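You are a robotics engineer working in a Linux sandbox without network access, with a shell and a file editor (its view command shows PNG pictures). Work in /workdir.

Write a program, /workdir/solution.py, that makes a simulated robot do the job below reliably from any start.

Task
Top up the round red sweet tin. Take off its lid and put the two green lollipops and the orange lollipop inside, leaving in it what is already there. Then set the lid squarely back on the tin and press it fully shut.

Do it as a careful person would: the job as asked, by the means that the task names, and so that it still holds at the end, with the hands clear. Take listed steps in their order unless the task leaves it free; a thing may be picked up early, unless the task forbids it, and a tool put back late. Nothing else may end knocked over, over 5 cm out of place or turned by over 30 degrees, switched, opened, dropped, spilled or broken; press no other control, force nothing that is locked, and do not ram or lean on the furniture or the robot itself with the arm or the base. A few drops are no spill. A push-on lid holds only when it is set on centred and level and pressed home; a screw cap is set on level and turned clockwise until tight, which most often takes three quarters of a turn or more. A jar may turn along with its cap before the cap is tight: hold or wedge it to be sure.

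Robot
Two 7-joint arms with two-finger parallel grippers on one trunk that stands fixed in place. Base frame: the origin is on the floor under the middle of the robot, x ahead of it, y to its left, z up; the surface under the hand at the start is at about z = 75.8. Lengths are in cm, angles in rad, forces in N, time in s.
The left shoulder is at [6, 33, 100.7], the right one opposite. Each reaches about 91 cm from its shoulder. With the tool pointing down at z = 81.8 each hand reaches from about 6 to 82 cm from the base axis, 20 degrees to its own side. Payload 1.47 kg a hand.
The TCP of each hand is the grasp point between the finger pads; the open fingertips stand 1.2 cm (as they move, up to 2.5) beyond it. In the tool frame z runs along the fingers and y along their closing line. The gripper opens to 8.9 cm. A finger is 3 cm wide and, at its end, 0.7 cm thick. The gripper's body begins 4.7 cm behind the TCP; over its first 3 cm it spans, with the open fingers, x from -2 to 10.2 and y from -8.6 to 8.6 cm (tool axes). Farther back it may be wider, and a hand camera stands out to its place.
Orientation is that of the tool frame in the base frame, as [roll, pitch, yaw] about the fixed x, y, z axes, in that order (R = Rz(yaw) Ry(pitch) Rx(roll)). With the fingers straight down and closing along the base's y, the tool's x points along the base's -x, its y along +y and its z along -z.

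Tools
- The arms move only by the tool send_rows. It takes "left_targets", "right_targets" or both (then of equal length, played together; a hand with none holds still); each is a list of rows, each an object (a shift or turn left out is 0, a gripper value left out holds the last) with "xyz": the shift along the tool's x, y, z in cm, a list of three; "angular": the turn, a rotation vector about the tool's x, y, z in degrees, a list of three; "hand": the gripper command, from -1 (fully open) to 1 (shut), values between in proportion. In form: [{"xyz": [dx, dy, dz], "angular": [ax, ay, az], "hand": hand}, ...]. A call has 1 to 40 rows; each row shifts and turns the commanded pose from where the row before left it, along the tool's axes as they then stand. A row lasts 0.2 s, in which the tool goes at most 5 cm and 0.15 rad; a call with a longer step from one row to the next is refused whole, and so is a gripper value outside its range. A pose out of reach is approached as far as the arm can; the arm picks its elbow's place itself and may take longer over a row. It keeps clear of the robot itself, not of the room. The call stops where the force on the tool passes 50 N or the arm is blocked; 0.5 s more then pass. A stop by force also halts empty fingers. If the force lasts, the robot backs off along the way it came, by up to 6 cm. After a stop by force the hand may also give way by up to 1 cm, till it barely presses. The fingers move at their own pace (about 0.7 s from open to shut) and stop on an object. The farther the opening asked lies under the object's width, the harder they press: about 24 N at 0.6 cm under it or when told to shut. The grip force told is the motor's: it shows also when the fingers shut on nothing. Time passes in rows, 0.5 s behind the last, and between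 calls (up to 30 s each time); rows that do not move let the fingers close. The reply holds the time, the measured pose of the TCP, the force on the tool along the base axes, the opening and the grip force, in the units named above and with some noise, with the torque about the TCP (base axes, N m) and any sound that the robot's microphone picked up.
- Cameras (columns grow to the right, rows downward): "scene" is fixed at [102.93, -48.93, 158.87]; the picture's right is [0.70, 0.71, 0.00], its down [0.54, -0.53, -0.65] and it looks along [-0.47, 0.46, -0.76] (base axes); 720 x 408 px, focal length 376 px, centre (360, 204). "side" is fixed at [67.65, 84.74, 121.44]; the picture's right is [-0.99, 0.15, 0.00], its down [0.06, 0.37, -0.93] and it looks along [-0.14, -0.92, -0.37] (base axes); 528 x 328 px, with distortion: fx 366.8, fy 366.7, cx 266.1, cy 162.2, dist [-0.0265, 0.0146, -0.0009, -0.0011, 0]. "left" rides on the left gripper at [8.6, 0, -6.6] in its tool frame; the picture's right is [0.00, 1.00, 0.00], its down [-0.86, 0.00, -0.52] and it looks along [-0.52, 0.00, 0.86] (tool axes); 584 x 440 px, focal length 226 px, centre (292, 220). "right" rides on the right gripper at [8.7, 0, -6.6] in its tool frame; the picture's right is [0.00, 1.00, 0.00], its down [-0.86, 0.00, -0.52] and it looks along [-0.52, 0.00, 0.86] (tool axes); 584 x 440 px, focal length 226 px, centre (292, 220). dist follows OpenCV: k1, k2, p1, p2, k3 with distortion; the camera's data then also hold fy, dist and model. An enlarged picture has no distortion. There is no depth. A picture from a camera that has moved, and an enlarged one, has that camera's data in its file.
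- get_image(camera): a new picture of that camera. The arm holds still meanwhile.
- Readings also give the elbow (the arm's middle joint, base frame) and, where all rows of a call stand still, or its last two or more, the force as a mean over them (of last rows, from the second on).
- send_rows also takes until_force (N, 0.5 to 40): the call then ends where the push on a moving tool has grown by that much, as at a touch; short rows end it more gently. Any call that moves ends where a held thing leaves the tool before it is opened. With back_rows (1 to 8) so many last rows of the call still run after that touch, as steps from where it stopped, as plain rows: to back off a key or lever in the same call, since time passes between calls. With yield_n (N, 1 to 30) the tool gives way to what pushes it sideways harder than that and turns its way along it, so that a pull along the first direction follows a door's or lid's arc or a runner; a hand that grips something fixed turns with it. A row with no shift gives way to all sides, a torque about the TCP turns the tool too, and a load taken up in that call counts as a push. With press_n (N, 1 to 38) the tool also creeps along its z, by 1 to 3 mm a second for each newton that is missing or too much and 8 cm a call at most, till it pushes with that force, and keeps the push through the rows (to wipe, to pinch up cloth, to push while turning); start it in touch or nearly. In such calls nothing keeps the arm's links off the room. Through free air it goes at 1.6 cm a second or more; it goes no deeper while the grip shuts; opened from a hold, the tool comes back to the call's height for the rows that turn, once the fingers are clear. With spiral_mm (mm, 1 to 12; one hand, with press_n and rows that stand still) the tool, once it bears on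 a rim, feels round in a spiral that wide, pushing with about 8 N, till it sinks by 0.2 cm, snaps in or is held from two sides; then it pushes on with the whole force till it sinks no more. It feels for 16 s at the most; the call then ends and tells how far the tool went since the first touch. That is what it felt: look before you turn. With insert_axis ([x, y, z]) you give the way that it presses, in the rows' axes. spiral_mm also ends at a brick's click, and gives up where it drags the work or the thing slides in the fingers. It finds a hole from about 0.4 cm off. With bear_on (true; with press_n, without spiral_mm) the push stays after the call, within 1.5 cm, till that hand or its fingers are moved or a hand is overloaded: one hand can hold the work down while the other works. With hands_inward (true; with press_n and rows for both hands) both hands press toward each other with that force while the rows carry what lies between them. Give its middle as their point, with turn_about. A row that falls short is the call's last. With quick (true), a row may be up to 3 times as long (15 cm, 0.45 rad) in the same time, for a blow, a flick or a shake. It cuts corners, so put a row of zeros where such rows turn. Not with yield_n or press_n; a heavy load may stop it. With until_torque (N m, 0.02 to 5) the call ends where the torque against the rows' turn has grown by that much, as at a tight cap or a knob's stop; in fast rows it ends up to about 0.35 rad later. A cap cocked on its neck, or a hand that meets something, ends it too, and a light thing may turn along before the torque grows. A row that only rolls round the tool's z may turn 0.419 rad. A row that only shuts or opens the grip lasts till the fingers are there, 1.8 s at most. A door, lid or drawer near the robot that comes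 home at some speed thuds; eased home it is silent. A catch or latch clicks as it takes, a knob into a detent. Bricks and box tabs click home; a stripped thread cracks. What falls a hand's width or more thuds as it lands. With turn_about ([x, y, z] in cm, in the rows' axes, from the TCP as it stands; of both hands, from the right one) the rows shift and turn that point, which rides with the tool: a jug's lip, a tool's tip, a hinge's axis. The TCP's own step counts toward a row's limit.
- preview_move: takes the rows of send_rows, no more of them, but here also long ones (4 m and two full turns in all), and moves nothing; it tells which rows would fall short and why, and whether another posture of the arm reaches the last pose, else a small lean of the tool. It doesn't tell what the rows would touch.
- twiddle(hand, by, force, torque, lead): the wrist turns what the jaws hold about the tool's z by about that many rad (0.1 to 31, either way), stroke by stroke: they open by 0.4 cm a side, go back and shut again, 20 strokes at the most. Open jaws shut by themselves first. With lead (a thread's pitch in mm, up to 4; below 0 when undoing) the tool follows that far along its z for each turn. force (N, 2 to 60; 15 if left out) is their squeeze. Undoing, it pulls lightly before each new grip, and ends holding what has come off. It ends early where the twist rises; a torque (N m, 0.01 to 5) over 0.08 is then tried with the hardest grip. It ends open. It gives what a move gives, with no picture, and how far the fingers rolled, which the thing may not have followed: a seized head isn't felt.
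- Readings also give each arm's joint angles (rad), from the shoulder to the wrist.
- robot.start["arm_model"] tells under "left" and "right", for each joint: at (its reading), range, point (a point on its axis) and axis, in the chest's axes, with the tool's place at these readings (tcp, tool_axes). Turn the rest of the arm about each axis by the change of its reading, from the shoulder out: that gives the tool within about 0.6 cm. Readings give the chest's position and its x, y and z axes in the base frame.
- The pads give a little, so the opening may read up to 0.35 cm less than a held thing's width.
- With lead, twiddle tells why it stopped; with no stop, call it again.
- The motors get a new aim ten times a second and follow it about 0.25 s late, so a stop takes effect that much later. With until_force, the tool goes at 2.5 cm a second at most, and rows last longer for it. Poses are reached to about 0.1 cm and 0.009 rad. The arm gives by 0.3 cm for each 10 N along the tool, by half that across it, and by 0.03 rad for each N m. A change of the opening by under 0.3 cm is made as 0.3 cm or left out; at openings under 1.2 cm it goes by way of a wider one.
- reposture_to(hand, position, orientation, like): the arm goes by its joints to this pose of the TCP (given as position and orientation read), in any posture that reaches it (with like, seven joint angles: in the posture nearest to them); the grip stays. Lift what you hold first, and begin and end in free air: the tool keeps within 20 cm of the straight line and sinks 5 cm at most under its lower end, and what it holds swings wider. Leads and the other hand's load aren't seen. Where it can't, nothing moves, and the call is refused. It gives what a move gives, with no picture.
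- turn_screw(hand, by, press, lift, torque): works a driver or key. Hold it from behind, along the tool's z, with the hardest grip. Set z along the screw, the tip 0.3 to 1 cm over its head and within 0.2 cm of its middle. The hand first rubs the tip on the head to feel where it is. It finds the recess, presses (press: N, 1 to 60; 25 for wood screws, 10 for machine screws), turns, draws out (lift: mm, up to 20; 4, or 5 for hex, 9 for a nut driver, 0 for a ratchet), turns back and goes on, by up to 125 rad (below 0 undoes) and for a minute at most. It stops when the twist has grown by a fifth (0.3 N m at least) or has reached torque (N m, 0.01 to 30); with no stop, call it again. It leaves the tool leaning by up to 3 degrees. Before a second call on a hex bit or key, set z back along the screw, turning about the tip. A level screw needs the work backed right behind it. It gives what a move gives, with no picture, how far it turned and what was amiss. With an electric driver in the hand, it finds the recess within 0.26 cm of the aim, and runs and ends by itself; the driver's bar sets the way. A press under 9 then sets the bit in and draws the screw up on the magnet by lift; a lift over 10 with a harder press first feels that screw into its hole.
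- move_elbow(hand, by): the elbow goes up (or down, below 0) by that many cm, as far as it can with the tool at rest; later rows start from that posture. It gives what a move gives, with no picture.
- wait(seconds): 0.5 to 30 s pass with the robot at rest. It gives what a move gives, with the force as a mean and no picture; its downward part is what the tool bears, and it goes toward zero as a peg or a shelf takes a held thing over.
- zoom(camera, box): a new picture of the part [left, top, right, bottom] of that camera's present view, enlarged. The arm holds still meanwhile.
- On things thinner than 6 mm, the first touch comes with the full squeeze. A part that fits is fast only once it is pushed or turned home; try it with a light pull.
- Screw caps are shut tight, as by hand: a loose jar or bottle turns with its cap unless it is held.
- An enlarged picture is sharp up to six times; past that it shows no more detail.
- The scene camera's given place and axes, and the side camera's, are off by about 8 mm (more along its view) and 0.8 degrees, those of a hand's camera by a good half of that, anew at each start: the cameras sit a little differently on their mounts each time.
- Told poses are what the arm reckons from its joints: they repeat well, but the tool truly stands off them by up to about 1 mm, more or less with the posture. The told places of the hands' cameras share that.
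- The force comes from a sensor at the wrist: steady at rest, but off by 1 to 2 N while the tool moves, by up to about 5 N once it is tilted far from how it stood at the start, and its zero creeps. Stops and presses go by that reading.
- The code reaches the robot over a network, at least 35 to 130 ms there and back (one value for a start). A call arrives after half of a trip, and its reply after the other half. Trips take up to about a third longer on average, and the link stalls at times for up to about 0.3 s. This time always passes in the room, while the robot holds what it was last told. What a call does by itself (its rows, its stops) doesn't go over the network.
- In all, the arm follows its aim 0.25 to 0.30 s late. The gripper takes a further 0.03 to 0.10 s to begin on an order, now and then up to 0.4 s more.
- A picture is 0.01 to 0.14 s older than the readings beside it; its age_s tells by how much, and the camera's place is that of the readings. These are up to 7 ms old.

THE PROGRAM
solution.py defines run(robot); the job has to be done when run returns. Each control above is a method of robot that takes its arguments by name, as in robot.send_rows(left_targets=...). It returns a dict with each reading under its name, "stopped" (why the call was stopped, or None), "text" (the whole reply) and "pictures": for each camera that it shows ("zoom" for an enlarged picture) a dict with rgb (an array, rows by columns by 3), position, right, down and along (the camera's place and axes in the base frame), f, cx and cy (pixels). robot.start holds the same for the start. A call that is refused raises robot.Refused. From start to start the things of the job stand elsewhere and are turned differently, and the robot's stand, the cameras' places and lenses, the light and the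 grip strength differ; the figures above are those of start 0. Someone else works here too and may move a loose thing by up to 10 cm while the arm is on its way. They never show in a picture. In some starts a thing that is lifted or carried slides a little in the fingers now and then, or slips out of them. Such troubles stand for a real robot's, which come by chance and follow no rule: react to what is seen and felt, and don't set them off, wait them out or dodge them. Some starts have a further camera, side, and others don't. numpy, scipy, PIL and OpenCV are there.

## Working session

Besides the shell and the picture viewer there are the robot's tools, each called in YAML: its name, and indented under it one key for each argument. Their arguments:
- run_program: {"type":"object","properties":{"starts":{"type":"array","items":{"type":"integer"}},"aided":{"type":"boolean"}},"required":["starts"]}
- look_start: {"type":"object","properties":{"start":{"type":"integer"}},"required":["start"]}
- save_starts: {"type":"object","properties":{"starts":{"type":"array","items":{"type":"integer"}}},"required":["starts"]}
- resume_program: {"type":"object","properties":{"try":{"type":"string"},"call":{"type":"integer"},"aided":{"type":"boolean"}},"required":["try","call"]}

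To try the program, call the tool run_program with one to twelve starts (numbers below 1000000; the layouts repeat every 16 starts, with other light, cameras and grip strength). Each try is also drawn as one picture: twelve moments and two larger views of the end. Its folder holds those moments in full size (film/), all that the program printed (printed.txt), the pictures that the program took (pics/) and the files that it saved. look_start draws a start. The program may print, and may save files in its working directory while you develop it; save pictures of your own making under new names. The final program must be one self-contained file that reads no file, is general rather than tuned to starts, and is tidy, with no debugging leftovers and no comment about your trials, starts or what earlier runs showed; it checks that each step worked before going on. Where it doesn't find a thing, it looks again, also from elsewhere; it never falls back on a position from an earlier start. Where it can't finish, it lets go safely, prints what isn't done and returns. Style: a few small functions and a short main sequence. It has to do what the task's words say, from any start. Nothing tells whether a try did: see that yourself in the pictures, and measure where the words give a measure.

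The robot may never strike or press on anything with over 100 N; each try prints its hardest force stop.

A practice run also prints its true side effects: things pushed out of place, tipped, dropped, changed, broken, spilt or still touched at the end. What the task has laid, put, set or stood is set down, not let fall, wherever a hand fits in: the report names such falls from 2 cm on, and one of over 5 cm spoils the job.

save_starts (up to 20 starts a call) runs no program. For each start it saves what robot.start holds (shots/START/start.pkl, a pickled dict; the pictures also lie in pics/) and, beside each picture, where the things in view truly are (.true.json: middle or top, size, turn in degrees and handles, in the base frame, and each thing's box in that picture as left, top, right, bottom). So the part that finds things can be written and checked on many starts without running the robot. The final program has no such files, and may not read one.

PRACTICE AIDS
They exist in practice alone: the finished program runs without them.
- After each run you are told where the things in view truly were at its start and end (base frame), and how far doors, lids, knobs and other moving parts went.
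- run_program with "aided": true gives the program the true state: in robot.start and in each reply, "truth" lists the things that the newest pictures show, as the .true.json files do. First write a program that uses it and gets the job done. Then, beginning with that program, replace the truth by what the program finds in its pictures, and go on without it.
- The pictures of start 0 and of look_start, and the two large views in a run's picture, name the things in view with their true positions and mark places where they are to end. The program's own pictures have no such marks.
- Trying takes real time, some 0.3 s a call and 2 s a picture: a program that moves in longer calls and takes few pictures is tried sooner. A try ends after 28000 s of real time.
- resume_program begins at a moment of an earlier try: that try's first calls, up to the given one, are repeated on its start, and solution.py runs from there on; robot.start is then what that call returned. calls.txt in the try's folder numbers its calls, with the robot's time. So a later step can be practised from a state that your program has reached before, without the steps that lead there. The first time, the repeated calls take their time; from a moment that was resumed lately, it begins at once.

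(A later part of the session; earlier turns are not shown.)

View /workdir/dev/m_scene0.png

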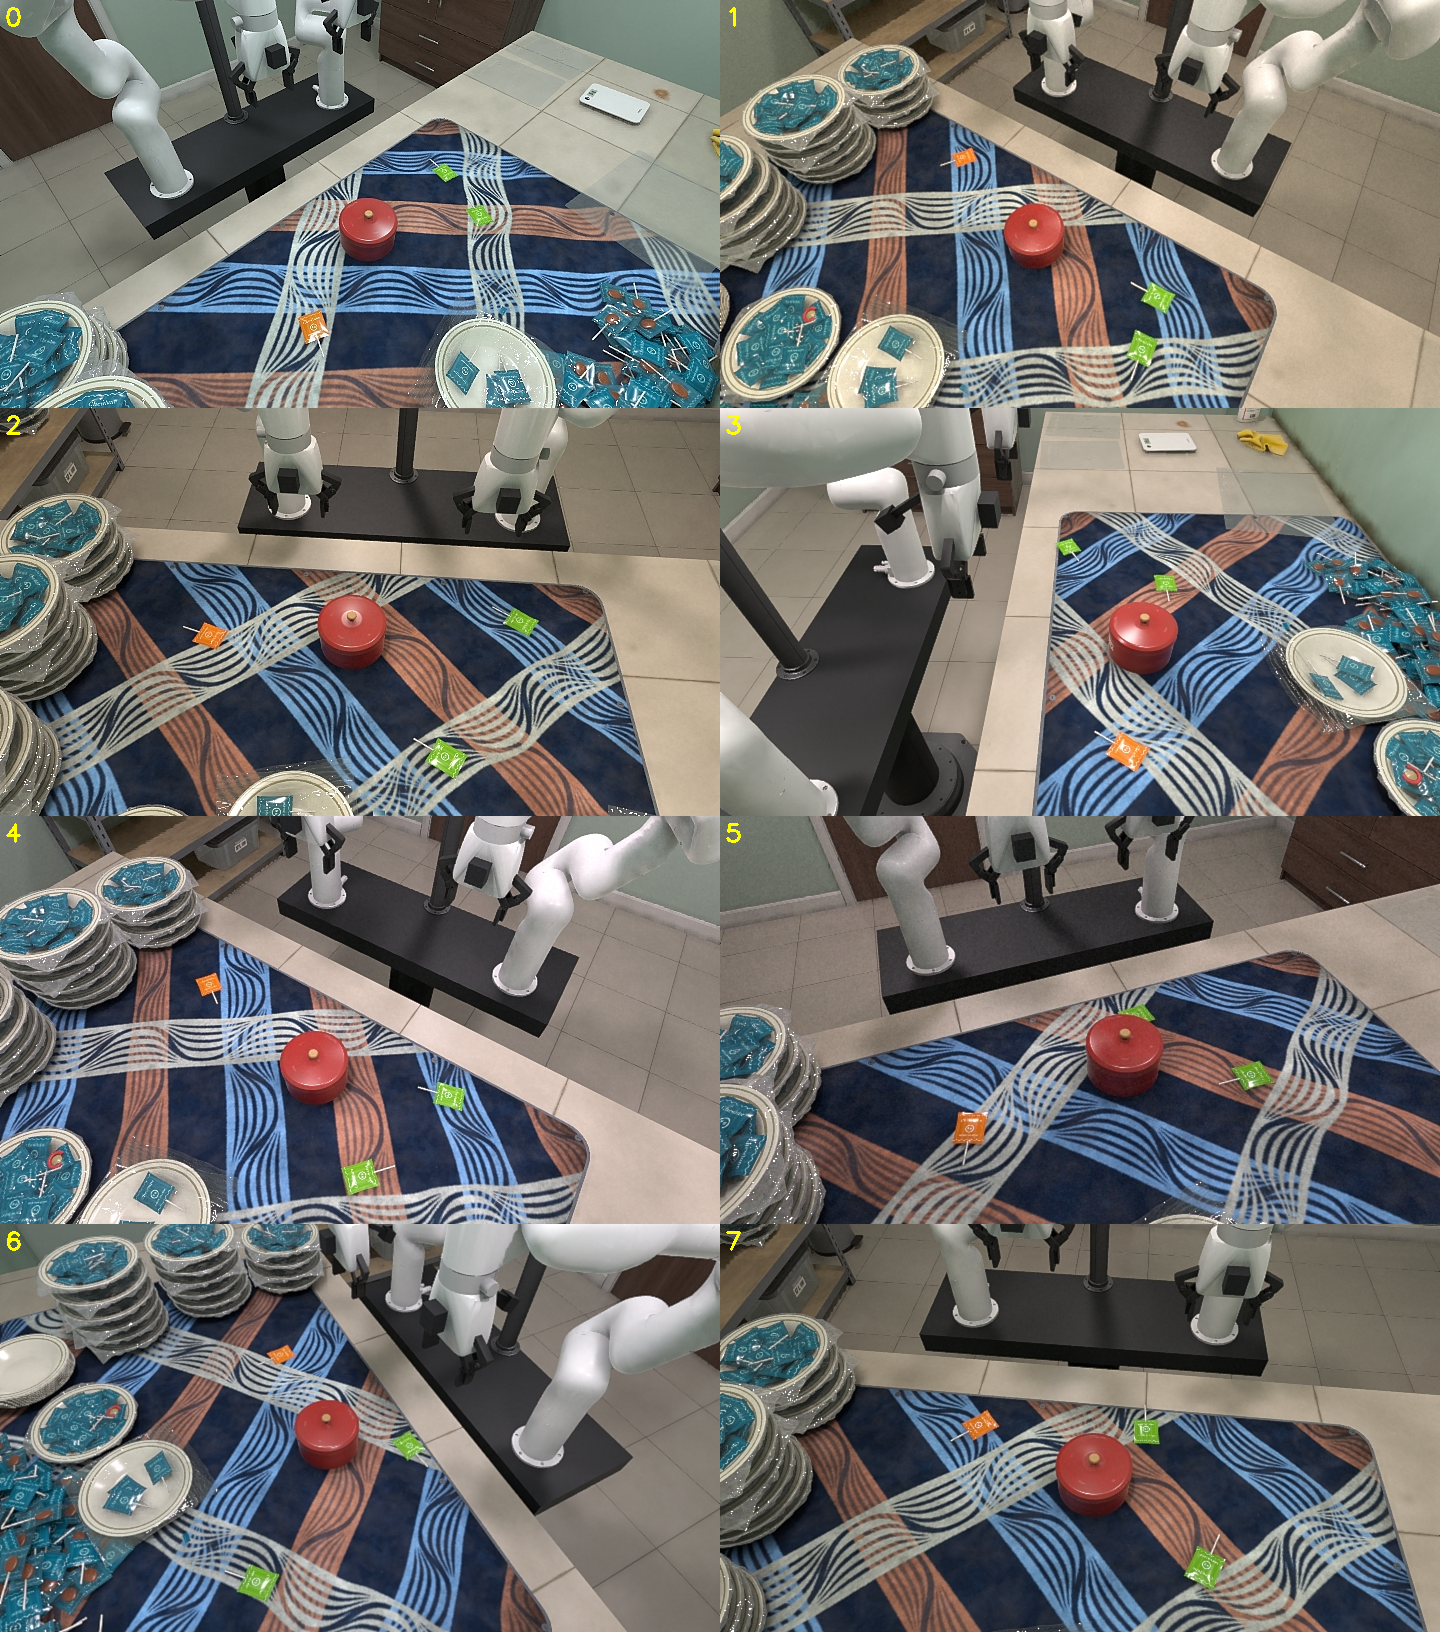

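View /workdir/dev/m_scene1.png

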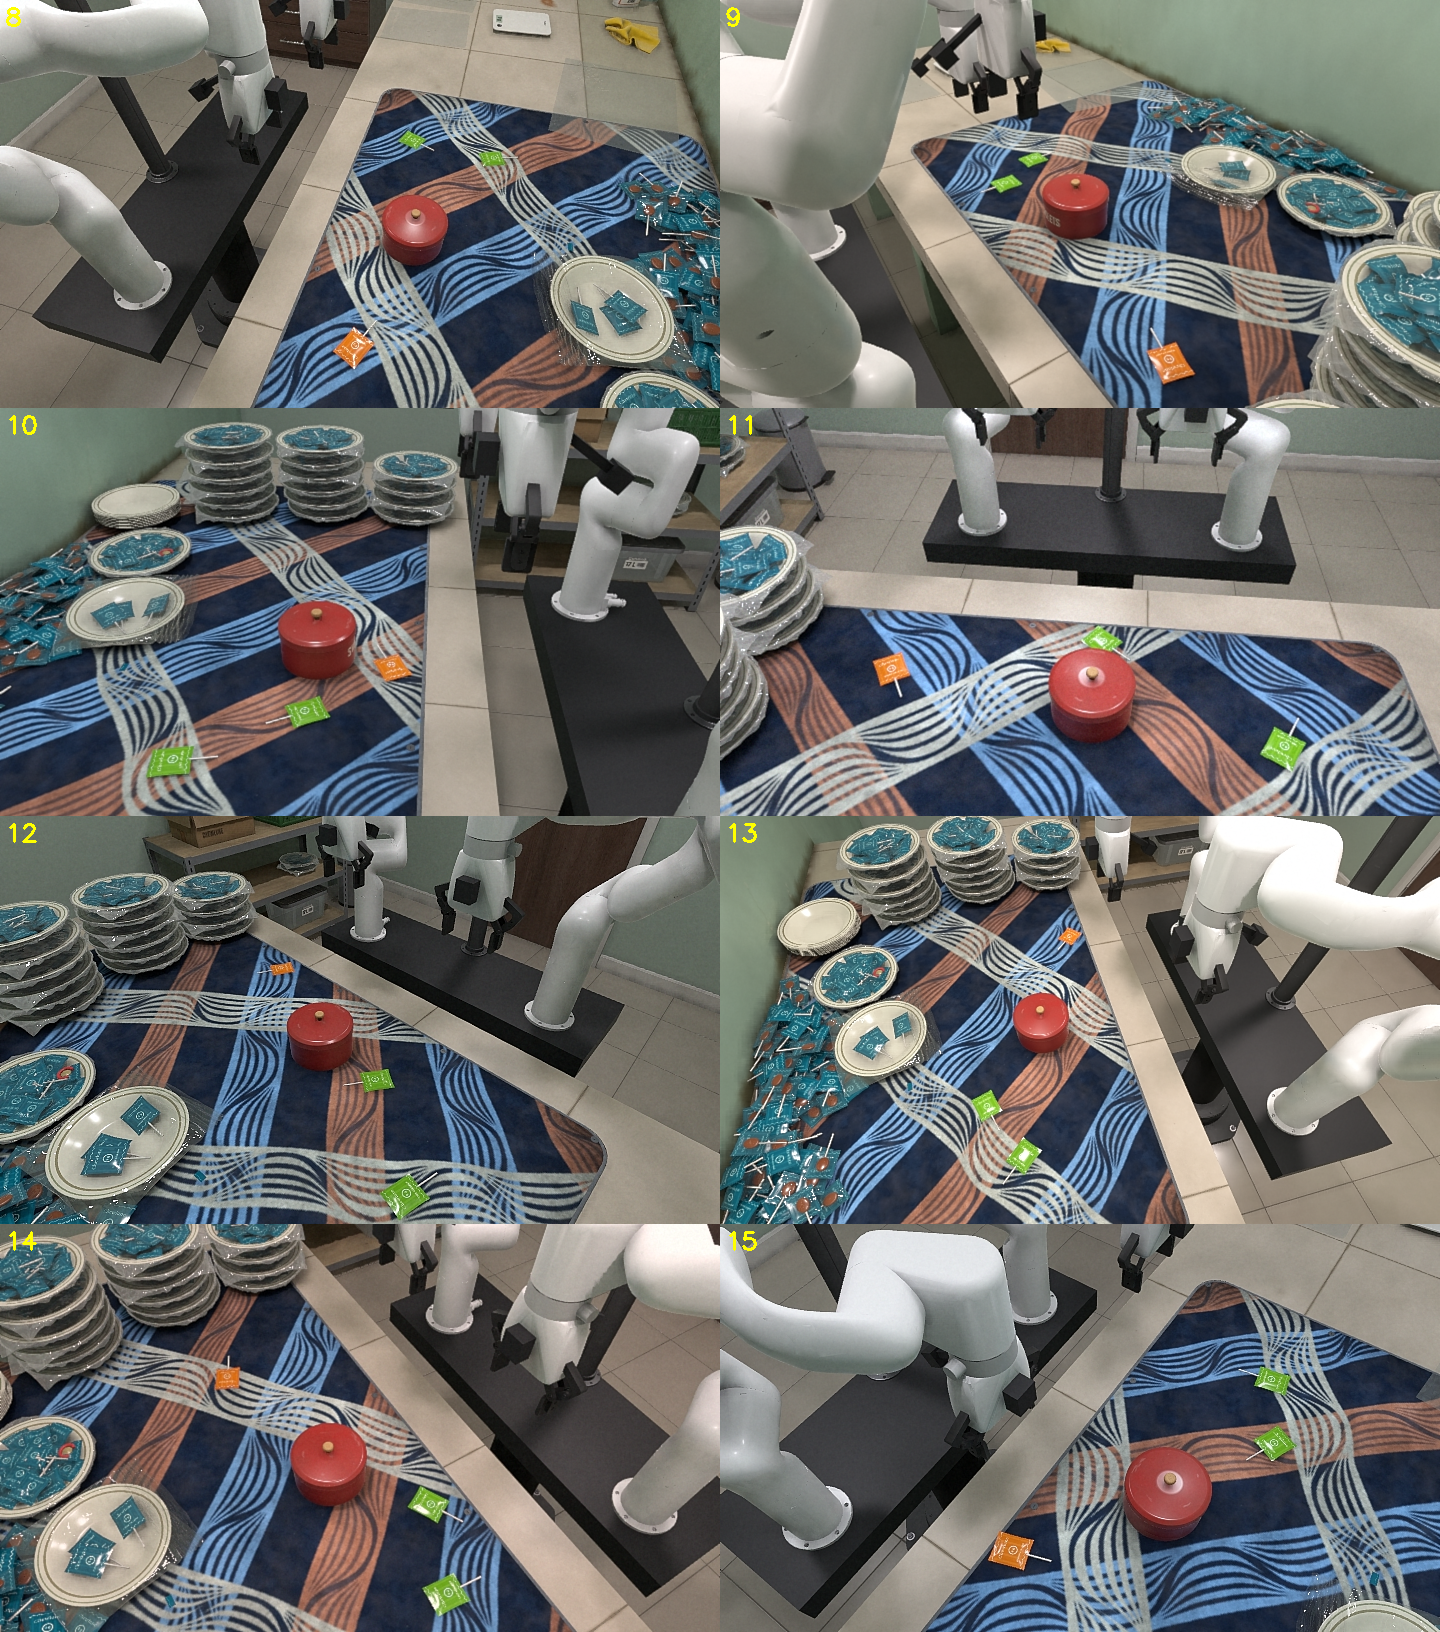

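View /workdir/dev/m_left0.png

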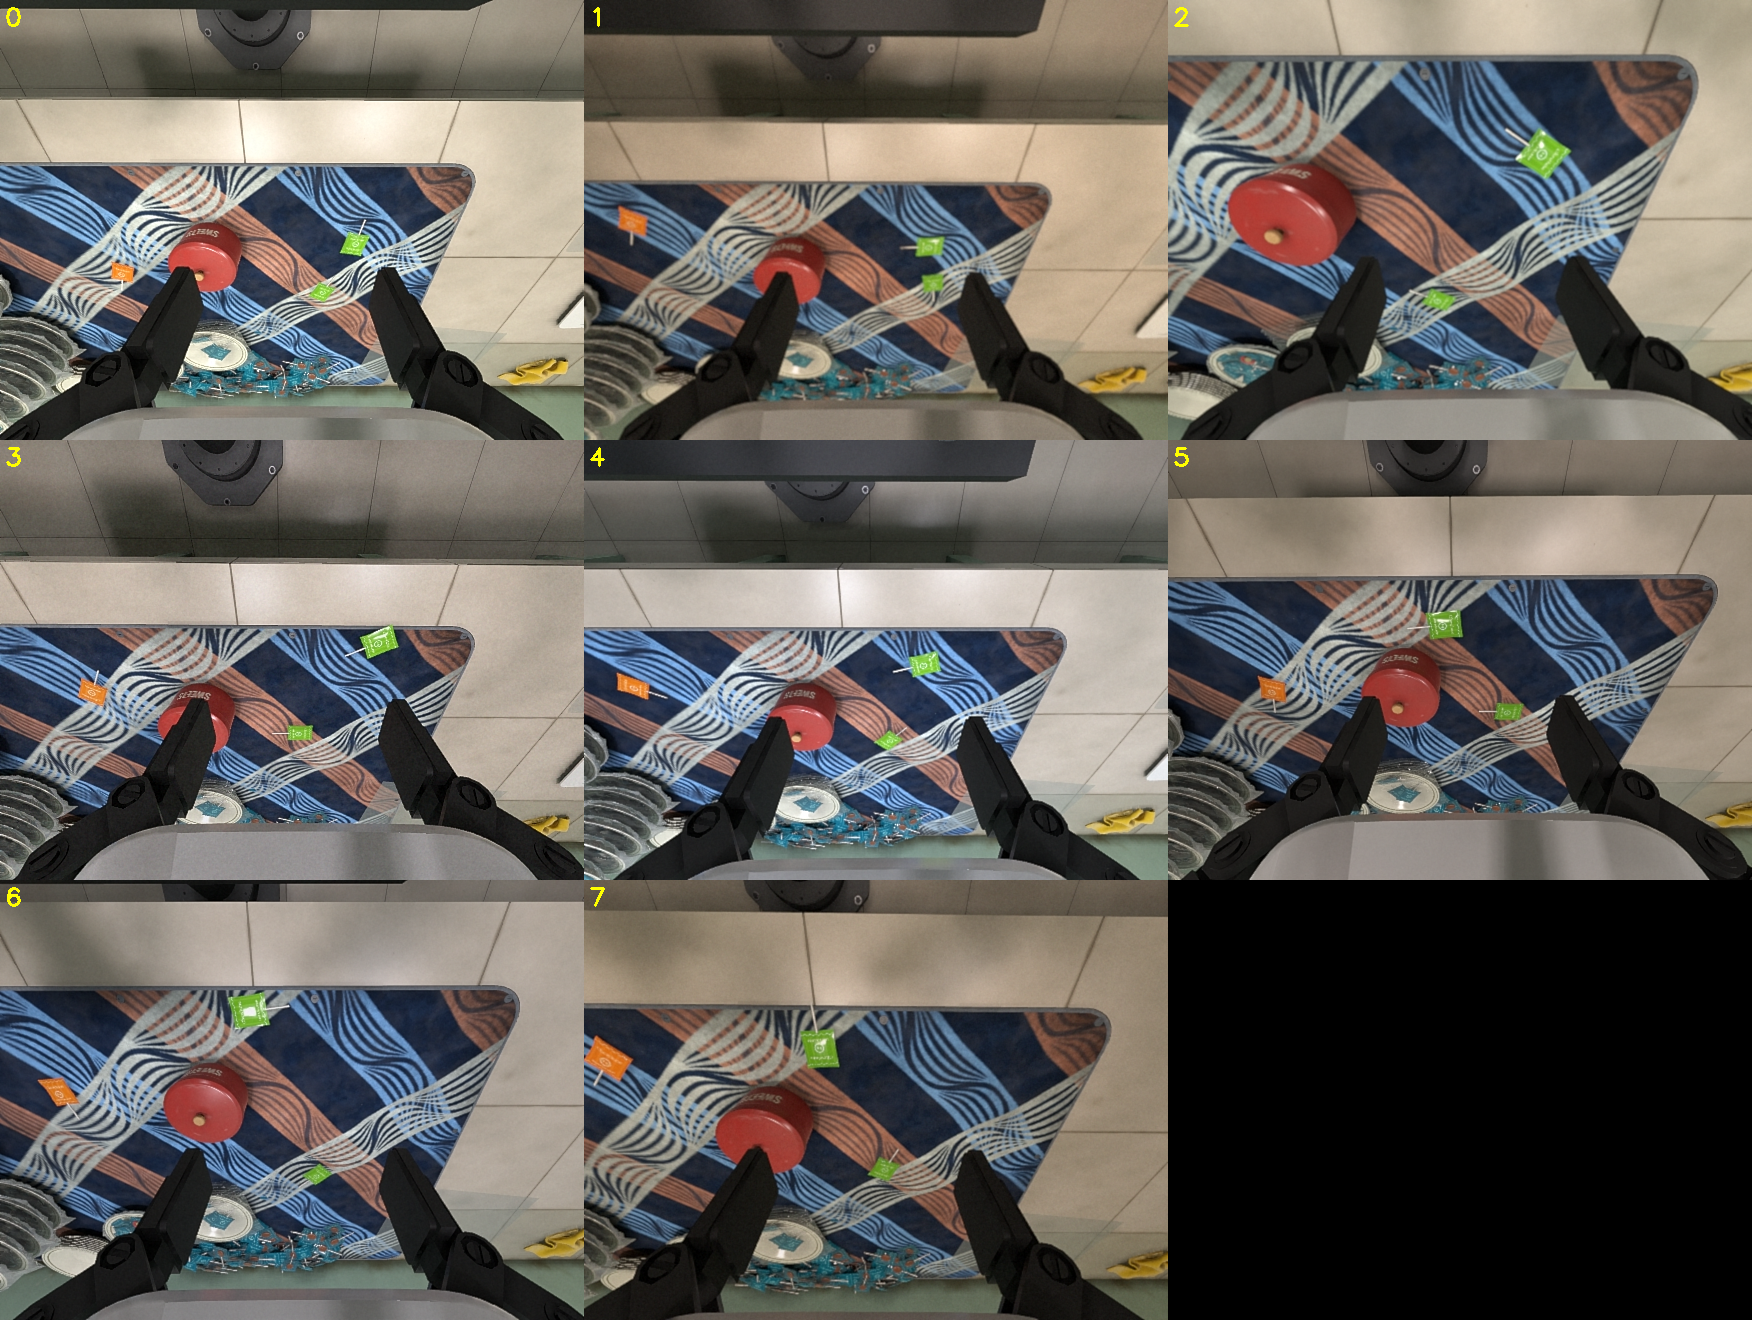

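View /workdir/dev/m_right1.png

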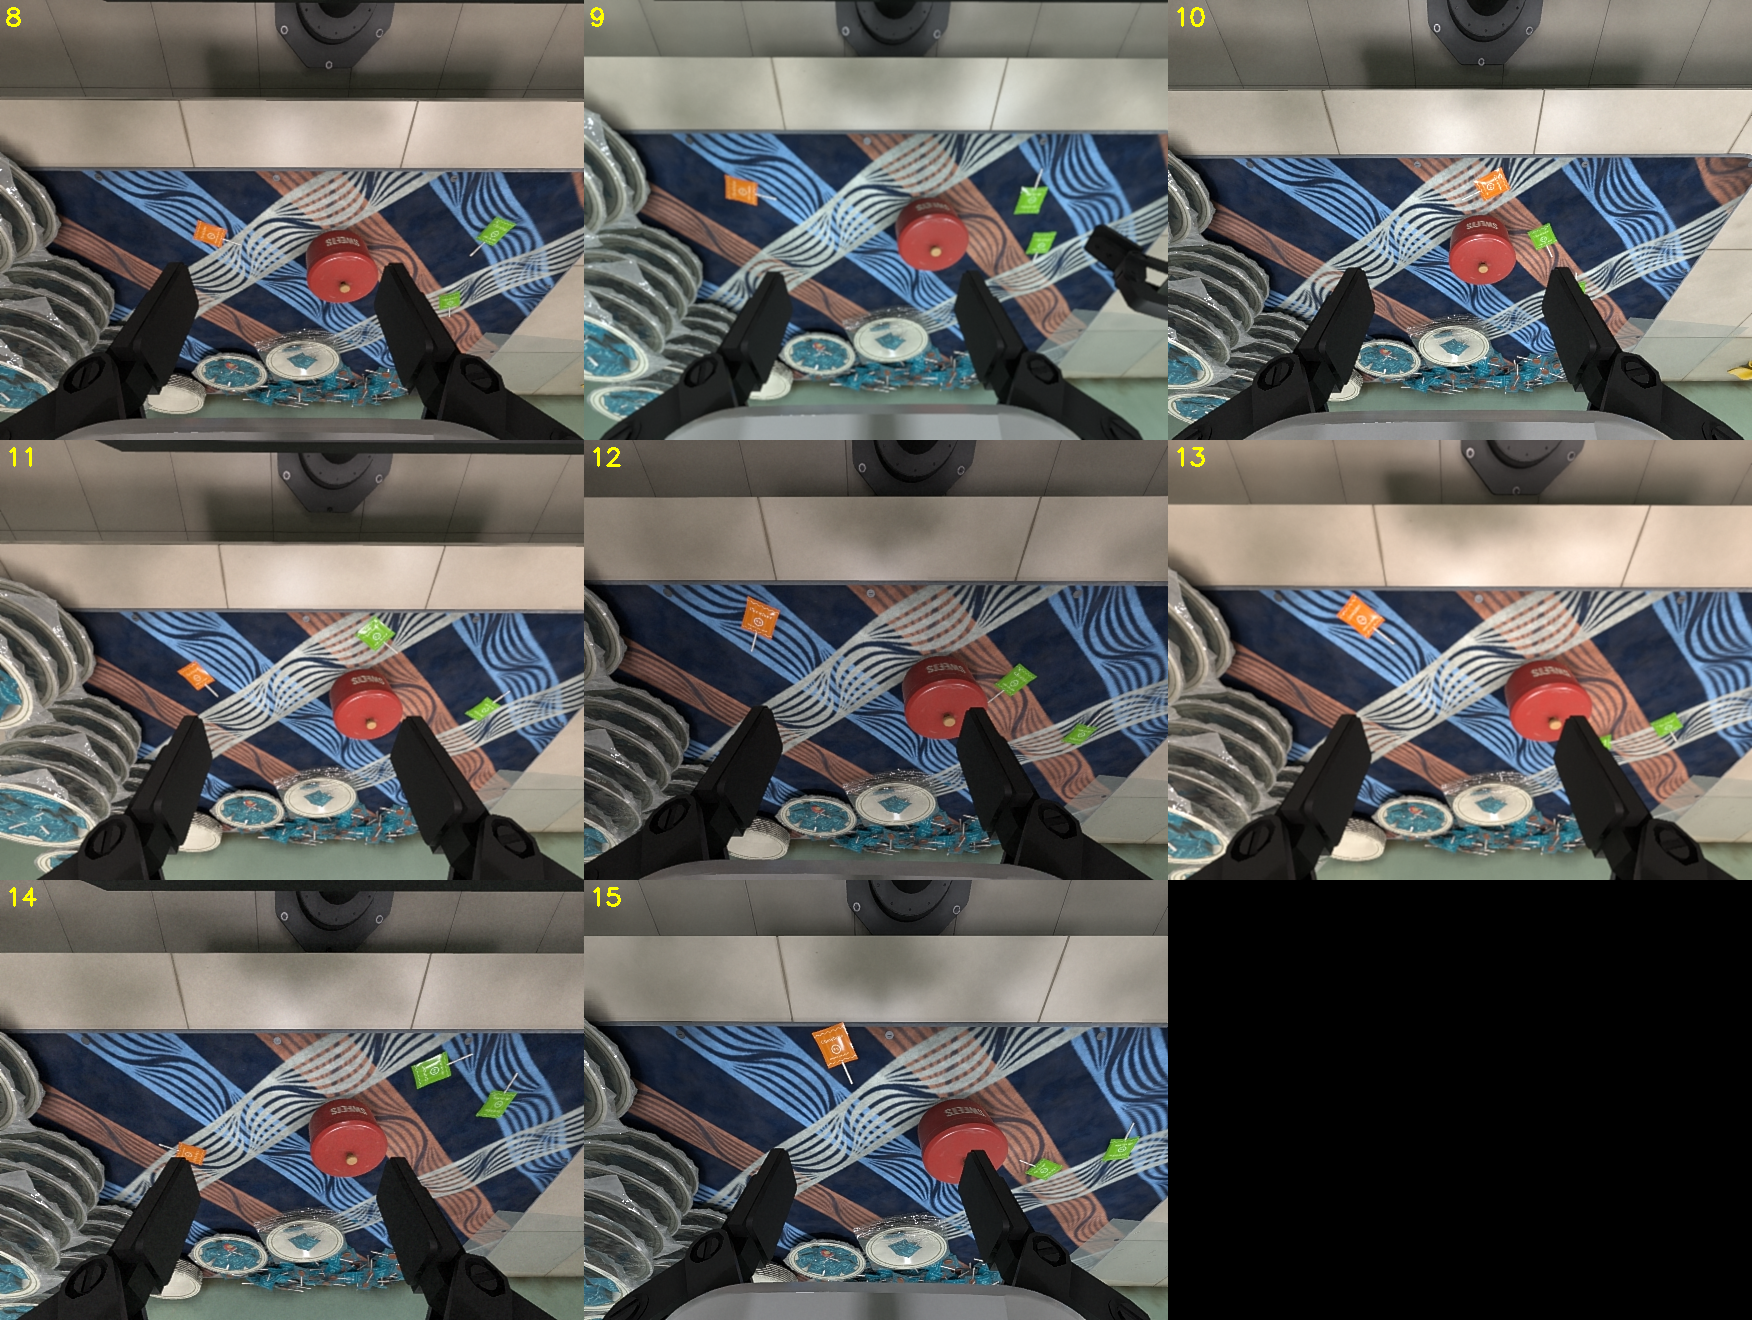

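```bash
cd /workdir; cat > dev/lib.py <<'EOF'
import numpy as np, cv2, pickle
from scipy.spatial.transform import Rotation as Rot

def down(yaw=0.0):
    return Rot.from_euler('z', yaw).as_matrix() @ np.diag([-1.0, 1.0, -1.0])

def hand_value(width):
    return float(np.clip(1 - 2*width/8.9, -1, 1))

class Bot:
    def __init__(s, robot):
        s.r = robot; s.last = robot.start; s.n = 0; s.truth = {}
    def pose(s, h):
        return np.array(s.last[h+'_position']), Rot.from_euler('xyz', s.last[h+'_orientation']).as_matrix()
    def show(s, h, tag=''):
        l = s.last
        print(tag, 't', l['time'], l[h+'_position'], l[h+'_orientation'], 'F', l[h+'_contact_force'], 'T', l[h+'_wrist_torque'], 'w', l[h+'_grip_width'], l[h+'_grasp_force'], 'stop', l['stopped'], [x for x in l['text'].split('\n') if not x.startswith(('left_','right_','time','chest'))])
    def rows(s, h, p, R=None, step=4.0, turn=0.14):
        p0, R0 = s.pose(h)
        R = R0 if R is None else R
        rv = Rot.from_matrix(R0.T @ R).as_rotvec()
        d = np.array(p) - p0
        n = max(1, int(np.ceil(max(np.linalg.norm(d)/step, np.linalg.norm(rv)/turn))))
        out = []
        for i in range(n):
            Ri = R0 @ Rot.from_rotvec(rv*i/n).as_matrix()
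            out.append({'xyz': (Ri.T @ d/n).tolist(), 'angular': np.degrees(rv/n).tolist()})
        return out
    def send(s, h, rows, tag='', **kw):
        for i in range(0, len(rows), 40):
            s.last = s.r.send_rows(**{h+'_targets': rows[i:i+40]}, **kw)
        s.show(h, tag)
        return s.last
    def go(s, h, p, R=None, step=4.0, width=None, tag='go', **kw):
        rows = s.rows(h, p, R, step)
        if width is not None: rows[0]['hand'] = hand_value(width)
        return s.send(h, rows, tag+' '+str(np.round(p,2)), **kw)
    def grip(s, h, width):
        return s.send(h, [{'hand': hand_value(width)}], 'grip %.2f' % width)
    def pic(s, cam, name=None):
        r = s.r.get_image(camera=cam)
        p = r['pictures'][cam]
        if name: pickle.dump(r, open(name+'.pkl','wb'))
        return p
    def zoom_at(s, cam, pt, half, name=None):
        c = s.r.start['pictures'][cam]
        d = np.array(pt)-c['position']
        u = c['cx']+c['f']*d@c['right']/(d@c['along']); v = c['cy']+c['f']*d@c['down']/(d@c['along'])
        r = s.r.zoom(camera=cam, box=[int(u-half), int(v-half*.7), int(u+half), int(v+half*.7)])
        if name: pickle.dump(r, open(name+'.pkl','wb'))
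        return r['pictures']['zoom']
EOF
cat > dev/e1.py <<'EOF'
def run(robot):
    b = Bot(robot)
    print(robot.start.get('truth'))
    T = robot.start['truth']
    T = T['things'] if isinstance(T, dict) else T
    tin = np.array([t for t in T if t['name']=='sweet tin'][0]['centre'])
    b.zoom_at('side', tin+[0,0,3], 45, 'z0')
    h='right'
    b.go('left', [36,30,110], down())
    b.go(h, [tin[0],tin[1],100], down())
    print(list(b.last['pictures']))
    b.pic(h,'p0')
    b.go(h, [tin[0],tin[1],92], down(), width=5)
    b.pic(h,'p1')
    b.go(h, [tin[0],tin[1],87.6], down(), step=1, until_force=4)
    b.grip(h,0)
    b.zoom_at('side', tin+[0,0,3], 45, 'z1')
    b.pic(h,'p2')
    for i in range(6):
        p,R=b.pose(h)
        b.send(h,[{'xyz':[0,0,-0.3]},{},{}],'lift')
    b.zoom_at('side', tin+[0,0,3], 45, 'z2')
    b.go(h, [tin[0],tin[1],93], down(), step=1)
    b.zoom_at('side', tin+[0,0,5], 50, 'z3')
    b.last=robot.wait(seconds=1); b.show(h,'wait')
EOF
cat dev/lib.py dev/e1.py > solution.py
```

```text
(no output)
```

run_program:
  starts: [0]
  aided: true

```text
start 0: the program ran to its end; ended at 21 s after 20 calls; force stops 0; side effects: tin/cap is still touched; picture: runs/002_start0/film.png
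truly, at the start (base frame, cm): sweet tin middle [63.0, -5.0, 80.0], turned -90.0 degrees; lollipop middle [60.1, 31.2, 76.4], turned 169.0 degrees; lollipop middle [77.9, 24.7, 76.4], turned 154.0 degrees; lollipop middle [73.8, -32.1, 76.4], turned -22.0 degrees; lid middle [63.0, -5.0, 84.8], turned -90.0 degrees
truly, at the end (base frame, cm): sweet tin middle [63.0, -5.0, 80.0], turned -90.0 degrees; lollipop middle [60.1, 31.2, 76.4], turned 169.0 degrees; tin top [63.0, -5.0, 76.4], turned -90.0 degrees; lollipop middle [77.9, 24.7, 76.4], turned 154.0 degrees; lollipop middle [73.8, -32.1, 76.4], turned -22.0 degrees; lid middle [62.9, -5.0, 90.0], turned -90.0 degrees; lollipop middle [63.1, -3.7, 80.0], turned 140.0 degrees; lollipop middle [63.3, -6.4, 79.2], turned -135.0 degrees; lollipop middle [62.8, -5.9, 77.6], turned -155.0 degrees; wrapper scrap middle [100.0, 3.4, 76.0], its own corners [[99.3, 4.4, 76.0], [99.5, 2.2, 76.0], [100.6, 2.3, 76.0], [100.5, 4.5, 76.0]], 100% lying open; lollipop middle [101.3, -13.7, 77.6], turned 97.0 degrees; part-filled clear bag middle [104.0, -12.7, 78.2]
foot_top_z': [82.6, 87.0], 'handles': [[63.0, -5.0, 86.5]]}]
go [ 36  30 110] t 1.7 [35.96, 30.07, 109.94] [-3.14, 0.0, -3.142] F [-0.2, 0.2, -0.1] T [-0.03, -0.03, 0.01] w 8.89 0.0 stop None ["left joints allow a turn about the tool's z of: [1.571, -6.283]"]
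go [ 63.  -5. 100.] t 4.7 [62.98, -5.05, 100.09] [3.142, 0.0, 3.141] F [0.0, -0.1, -0.1] T [0.02, 0.0, -0.01] w 8.89 0.1 stop None ["right joints allow a turn about the tool's z of: [6.109, -0.349]"]
[]
go [63. -5. 92.] t 6.8 [63.03, -4.99, 91.89] [3.142, -0.001, 3.141] F [-0.1, -0.2, 0.2] T [0.02, -0.01, 0.01] w 4.99 0.0 stop None ["right joints allow a turn about the tool's z of: [6.283, -0.349]"]
go [63.  -5.  87.6] t 9.3 [62.99, -4.95, 87.6] [3.142, -0.001, 3.141] F [-0.1, 0.0, 0.2] T [-0.01, -0.02, 0.0] w 4.99 0.0 stop None ["right joints allow a turn about the tool's z of: [6.283, -0.349]"]
grip 0.00 t 10.5 [63.03, -4.99, 87.76] [-3.141, 0.002, 3.142] F [-0.5, -0.9, 2.9] T [-0.04, 0.05, 0.0] w 2.13 24.1 stop None ["right joints allow a turn about the tool's z of: [6.283, -0.349]"]
lift t 11.9 [63.01, -4.95, 87.89] [-3.141, 0.0, 3.142] F [0.3, -0.2, -0.9] T [0.05, 0.03, 0.0] w 2.13 24.2 stop None ["right joints allow a turn about the tool's z of: [6.283, -0.349]", 'heard: pop']
lift t 13.1 [63.0, -4.96, 88.15] [-3.141, 0.0, 3.142] F [0.2, -0.2, -1.0] T [0.03, 0.04, 0.01] w 2.13 24.4 stop None ["right joints allow a turn about the tool's z of: [6.283, -0.349]"]
lift t 14.4 [62.97, -5.0, 88.53] [-3.141, 0.0, 3.142] F [0.0, 0.0, -1.1] T [-0.01, 0.01, 0.0] w 2.13 23.8 stop None ["right joints allow a turn about the tool's z of: [6.283, -0.349]"]
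lift t 15.6 [62.97, -4.98, 88.8] [-3.141, 0.0, 3.142] F [0.2, 0.2, -1.4] T [-0.03, 0.03, 0.01] w 2.13 23.5 stop None ["right joints allow a turn about the tool's z of: [6.283, -0.349]"]
lift t 16.8 [63.0, -4.97, 89.15] [-3.141, 0.0, 3.142] F [0.2, 0.1, -0.9] T [-0.02, 0.02, 0.0] w 2.13 23.8 stop None ["right joints allow a turn about the tool's z of: [6.283, -0.349]"]
lift t 18.0 [63.01, -4.97, 89.34] [-3.141, 0.0, 3.142] F [0.1, 0.1, -1.3] T [-0.02, 0.02, 0.0] w 2.13 23.7 stop None ["right joints allow a turn about the tool's z of: [6.283, -0.349]"]
go [63. -5. 93.] t 19.6 [62.97, -4.98, 93.05] [3.14, 0.0, 3.142] F [0.1, -0.1, -1.3] T [0.0, 0.01, 0.0] w 2.13 23.3 stop None ["right joints allow a turn about the tool's z of: [6.283, -0.349]"]
wait t 21.3 [62.96, -5.0, 93.01] [-3.141, 0.0, 3.142] F [0.0, 0.0, -1.3] T [-0.01, 0.01, 0.0] w 2.13 24.1 stop None []
```

```bash
cd /workdir; ls -R runs/002_start0 | head -60; cat runs/002_start0/calls.txt | cut -c1-200 | head -8
```

```text
runs/002_start0:
calls.txt
film
film.png
p0.pkl
p1.pkl
p2.pkl
pics
printed.txt
solution.py
z0.pkl
z1.pkl
z2.pkl
z3.pkl

runs/002_start0/film:
00_0s.png
01_0s.png
02_7s.png
03_7s.png
04_7s.png
05_12s.png
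06_12s.png
07_18s.png
08_18s.png
09_18s.png
10_21s.png
11_21s.png

runs/002_start0/pics:
000_left.json
000_left.png
000_right.json
000_right.png
000_scene.json
000_scene.png
000_side.json
000_side.png
001_zoom.json
001_zoom.png
004_right.json
004_right.png
007_right.json
007_right.png
010_zoom.json
010_zoom.png
011_right.json
011_right.png
020_zoom.json
020_zoom.png
022_zoom.json
022_zoom.png
1 0.1 s zoom
2 1.7 s send_rows
3 4.7 s send_rows
4 4.8 s get_image
5 6.8 s send_rows
6 6.9 s get_image
7 9.3 s send_rows
8 10.5 s send_rows
```

View /workdir/runs/002_start0/film.png

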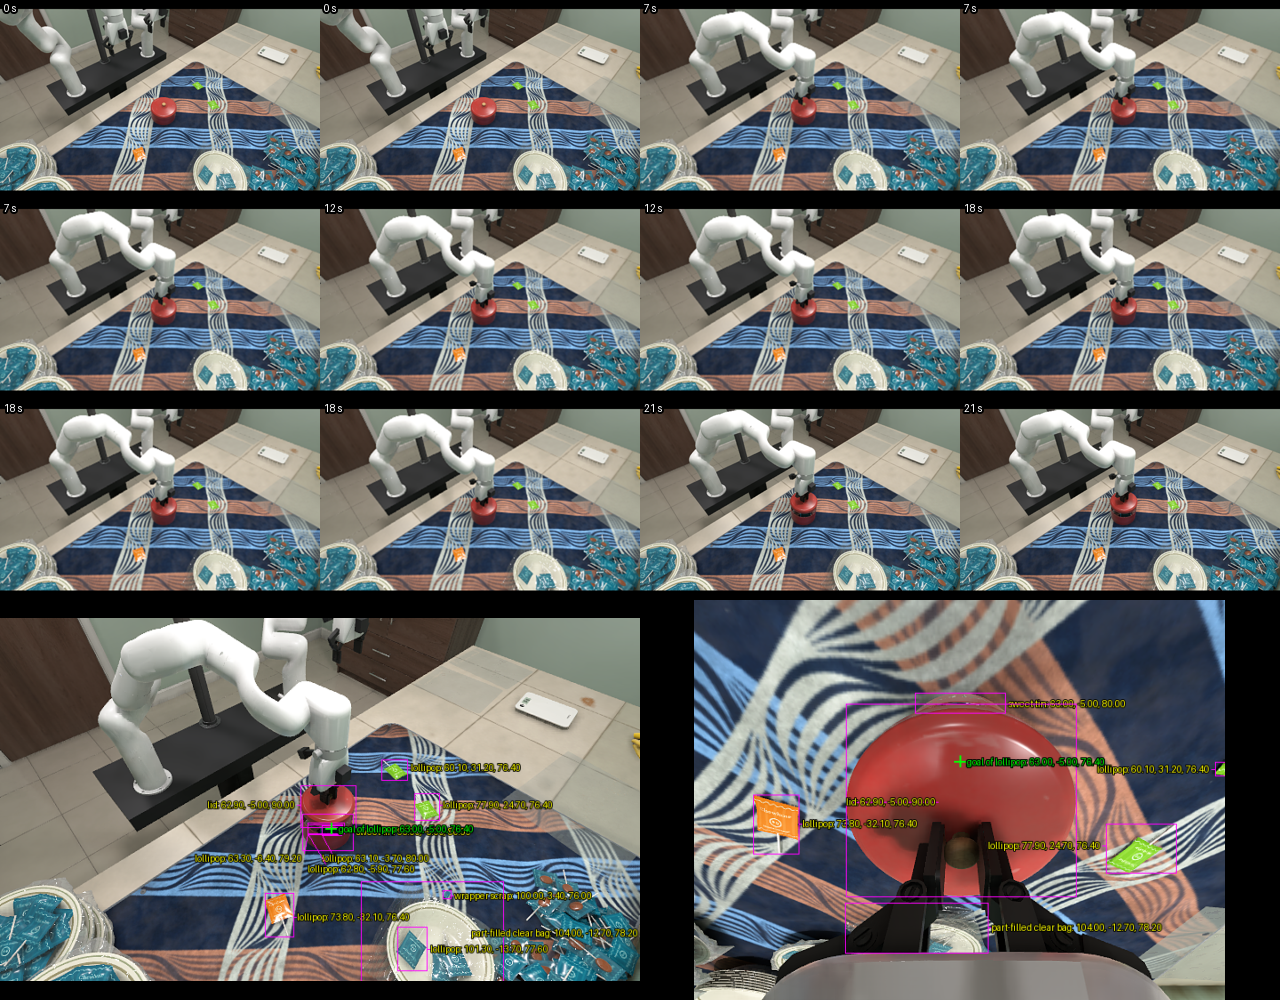

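```bash
cd /workdir; cat > dev/mont.py <<'EOF'
import sys, cv2, numpy as np
out=sys.argv[1]; n=int(sys.argv[2]); W=int(sys.argv[3])
ims=[]
for f in sys.argv[4:]:
    im=cv2.imread(f); im=cv2.resize(im,(W,int(im.shape[0]*W/im.shape[1])),interpolation=cv2.INTER_AREA if W<im.shape[1] else cv2.INTER_CUBIC)
    cv2.putText(im,'/'.join(f.split('/')[1:2]+f.split('/')[-1:]),(3,14),0,0.45,(0,255,255),1); ims.append(im)
H=max(i.shape[0] for i in ims)
ims=[np.pad(i,((0,H-i.shape[0]),(0,0),(0,0))) for i in ims]
while len(ims)%n: ims.append(ims[0]*0)
cv2.imwrite(out,np.vstack([np.hstack(ims[i:i+n]) for i in range(0,len(ims),n)]))
EOF
P=runs/002_start0/pics; python3 dev/mont.py dev/m.png 3 560 $P/001_zoom.png $P/010_zoom.png $P/022_zoom.png $P/004_right.png $P/007_right.png $P/011_right.png; cat $P/001_zoom.json; python3 -c "
import cv2;print(cv2.imread('$P/001_zoom.png').shape)"
```

```text
{"position": [67.65, 84.74, 121.44], "right": [-0.9882, 0.1534, 0.0], "down": [0.0572, 0.3683, -0.9279], "along": [-0.1424, -0.917, -0.3727], "f": 1910.7, "cx": 446.9, "cy": 120.6, "age_s": 0.039}(328, 528, 3)
```

View /workdir/dev/m.png

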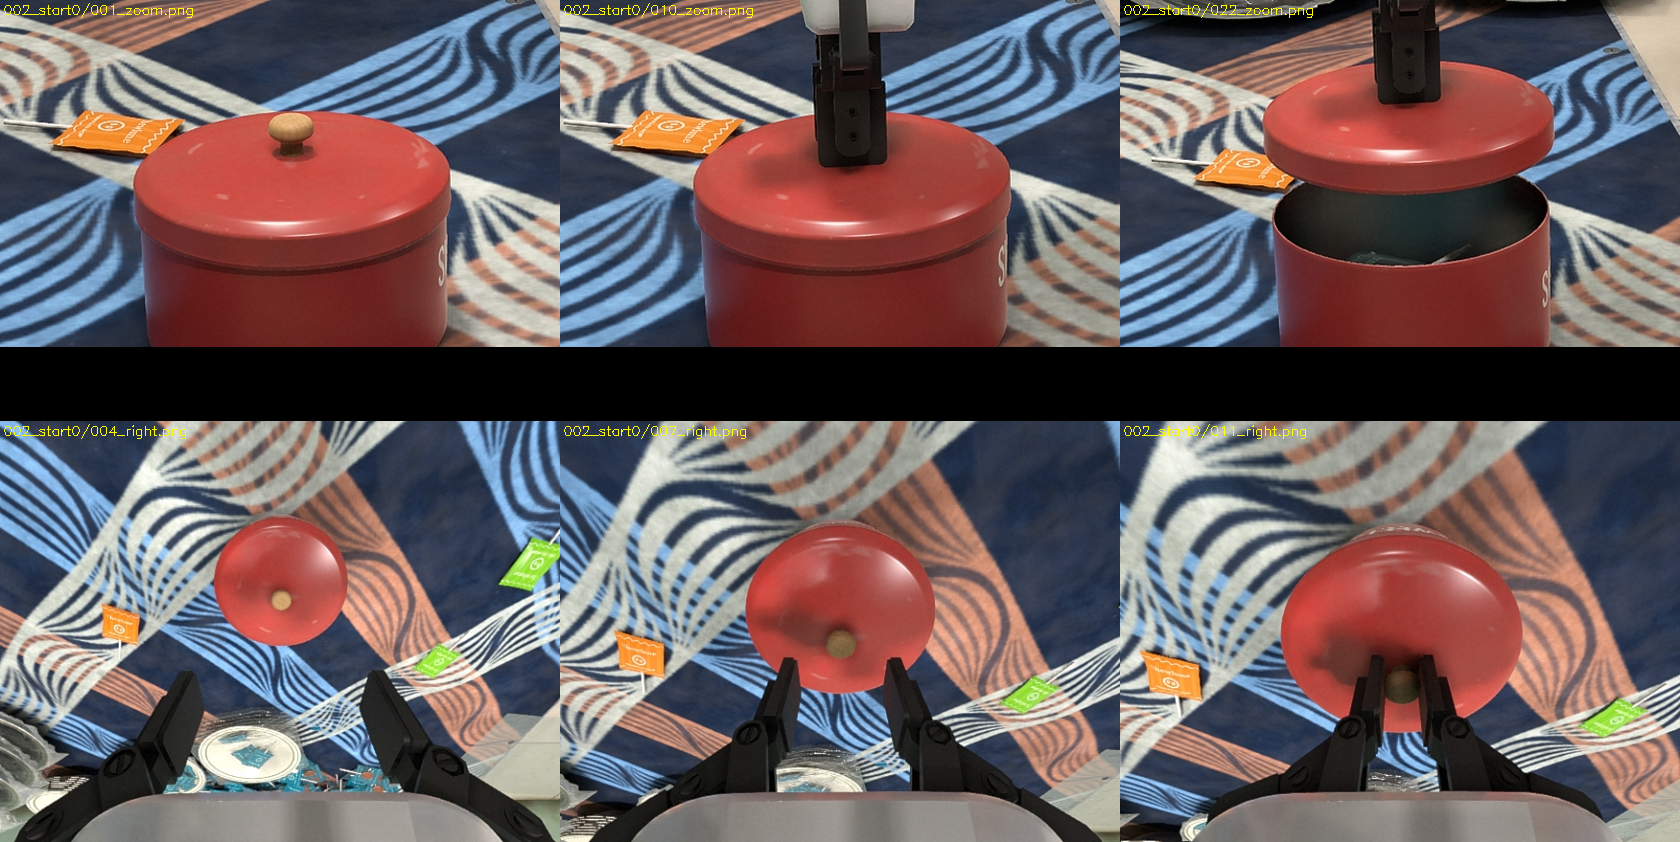

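```bash
cd /workdir; cat > dev/e2.py <<'EOF'
def things(r):
    T = r['truth']
    return T['things'] if isinstance(T, dict) else T
def run(robot):
    b = Bot(robot); show=b.show; b.show=lambda *a:None
    tin = np.array([t for t in things(robot.start) if t['name']=='sweet tin'][0]['centre'])
    h='right'
    b.go('left', [36,33,110], down())
    b.go(h, [tin[0],tin[1],100], down(), width=5)
    b.go(h, [tin[0],tin[1],88.0], down(), step=3)
    b.grip(h,0); show(h,'grip')
    b.go(h, [tin[0],tin[1],93], down(), step=0.5); show(h,'lift')
    b.go(h, [tin[0]-5,tin[1]-25,95], down()); show(h,'away')
    b.go('left', [tin[0]+4,tin[1],96], down())
    r=robot.get_image(camera='left')
    for t in things(r):
        if np.hypot(*(np.array(t['centre'])-tin)[:2])<7: print(t['name'],np.round(np.array(t['centre'])-[tin[0],tin[1],0],1),t['yaw'],t['tilt'])
EOF
cat dev/lib.py dev/e2.py > solution.py
```

```text
(no output)
```

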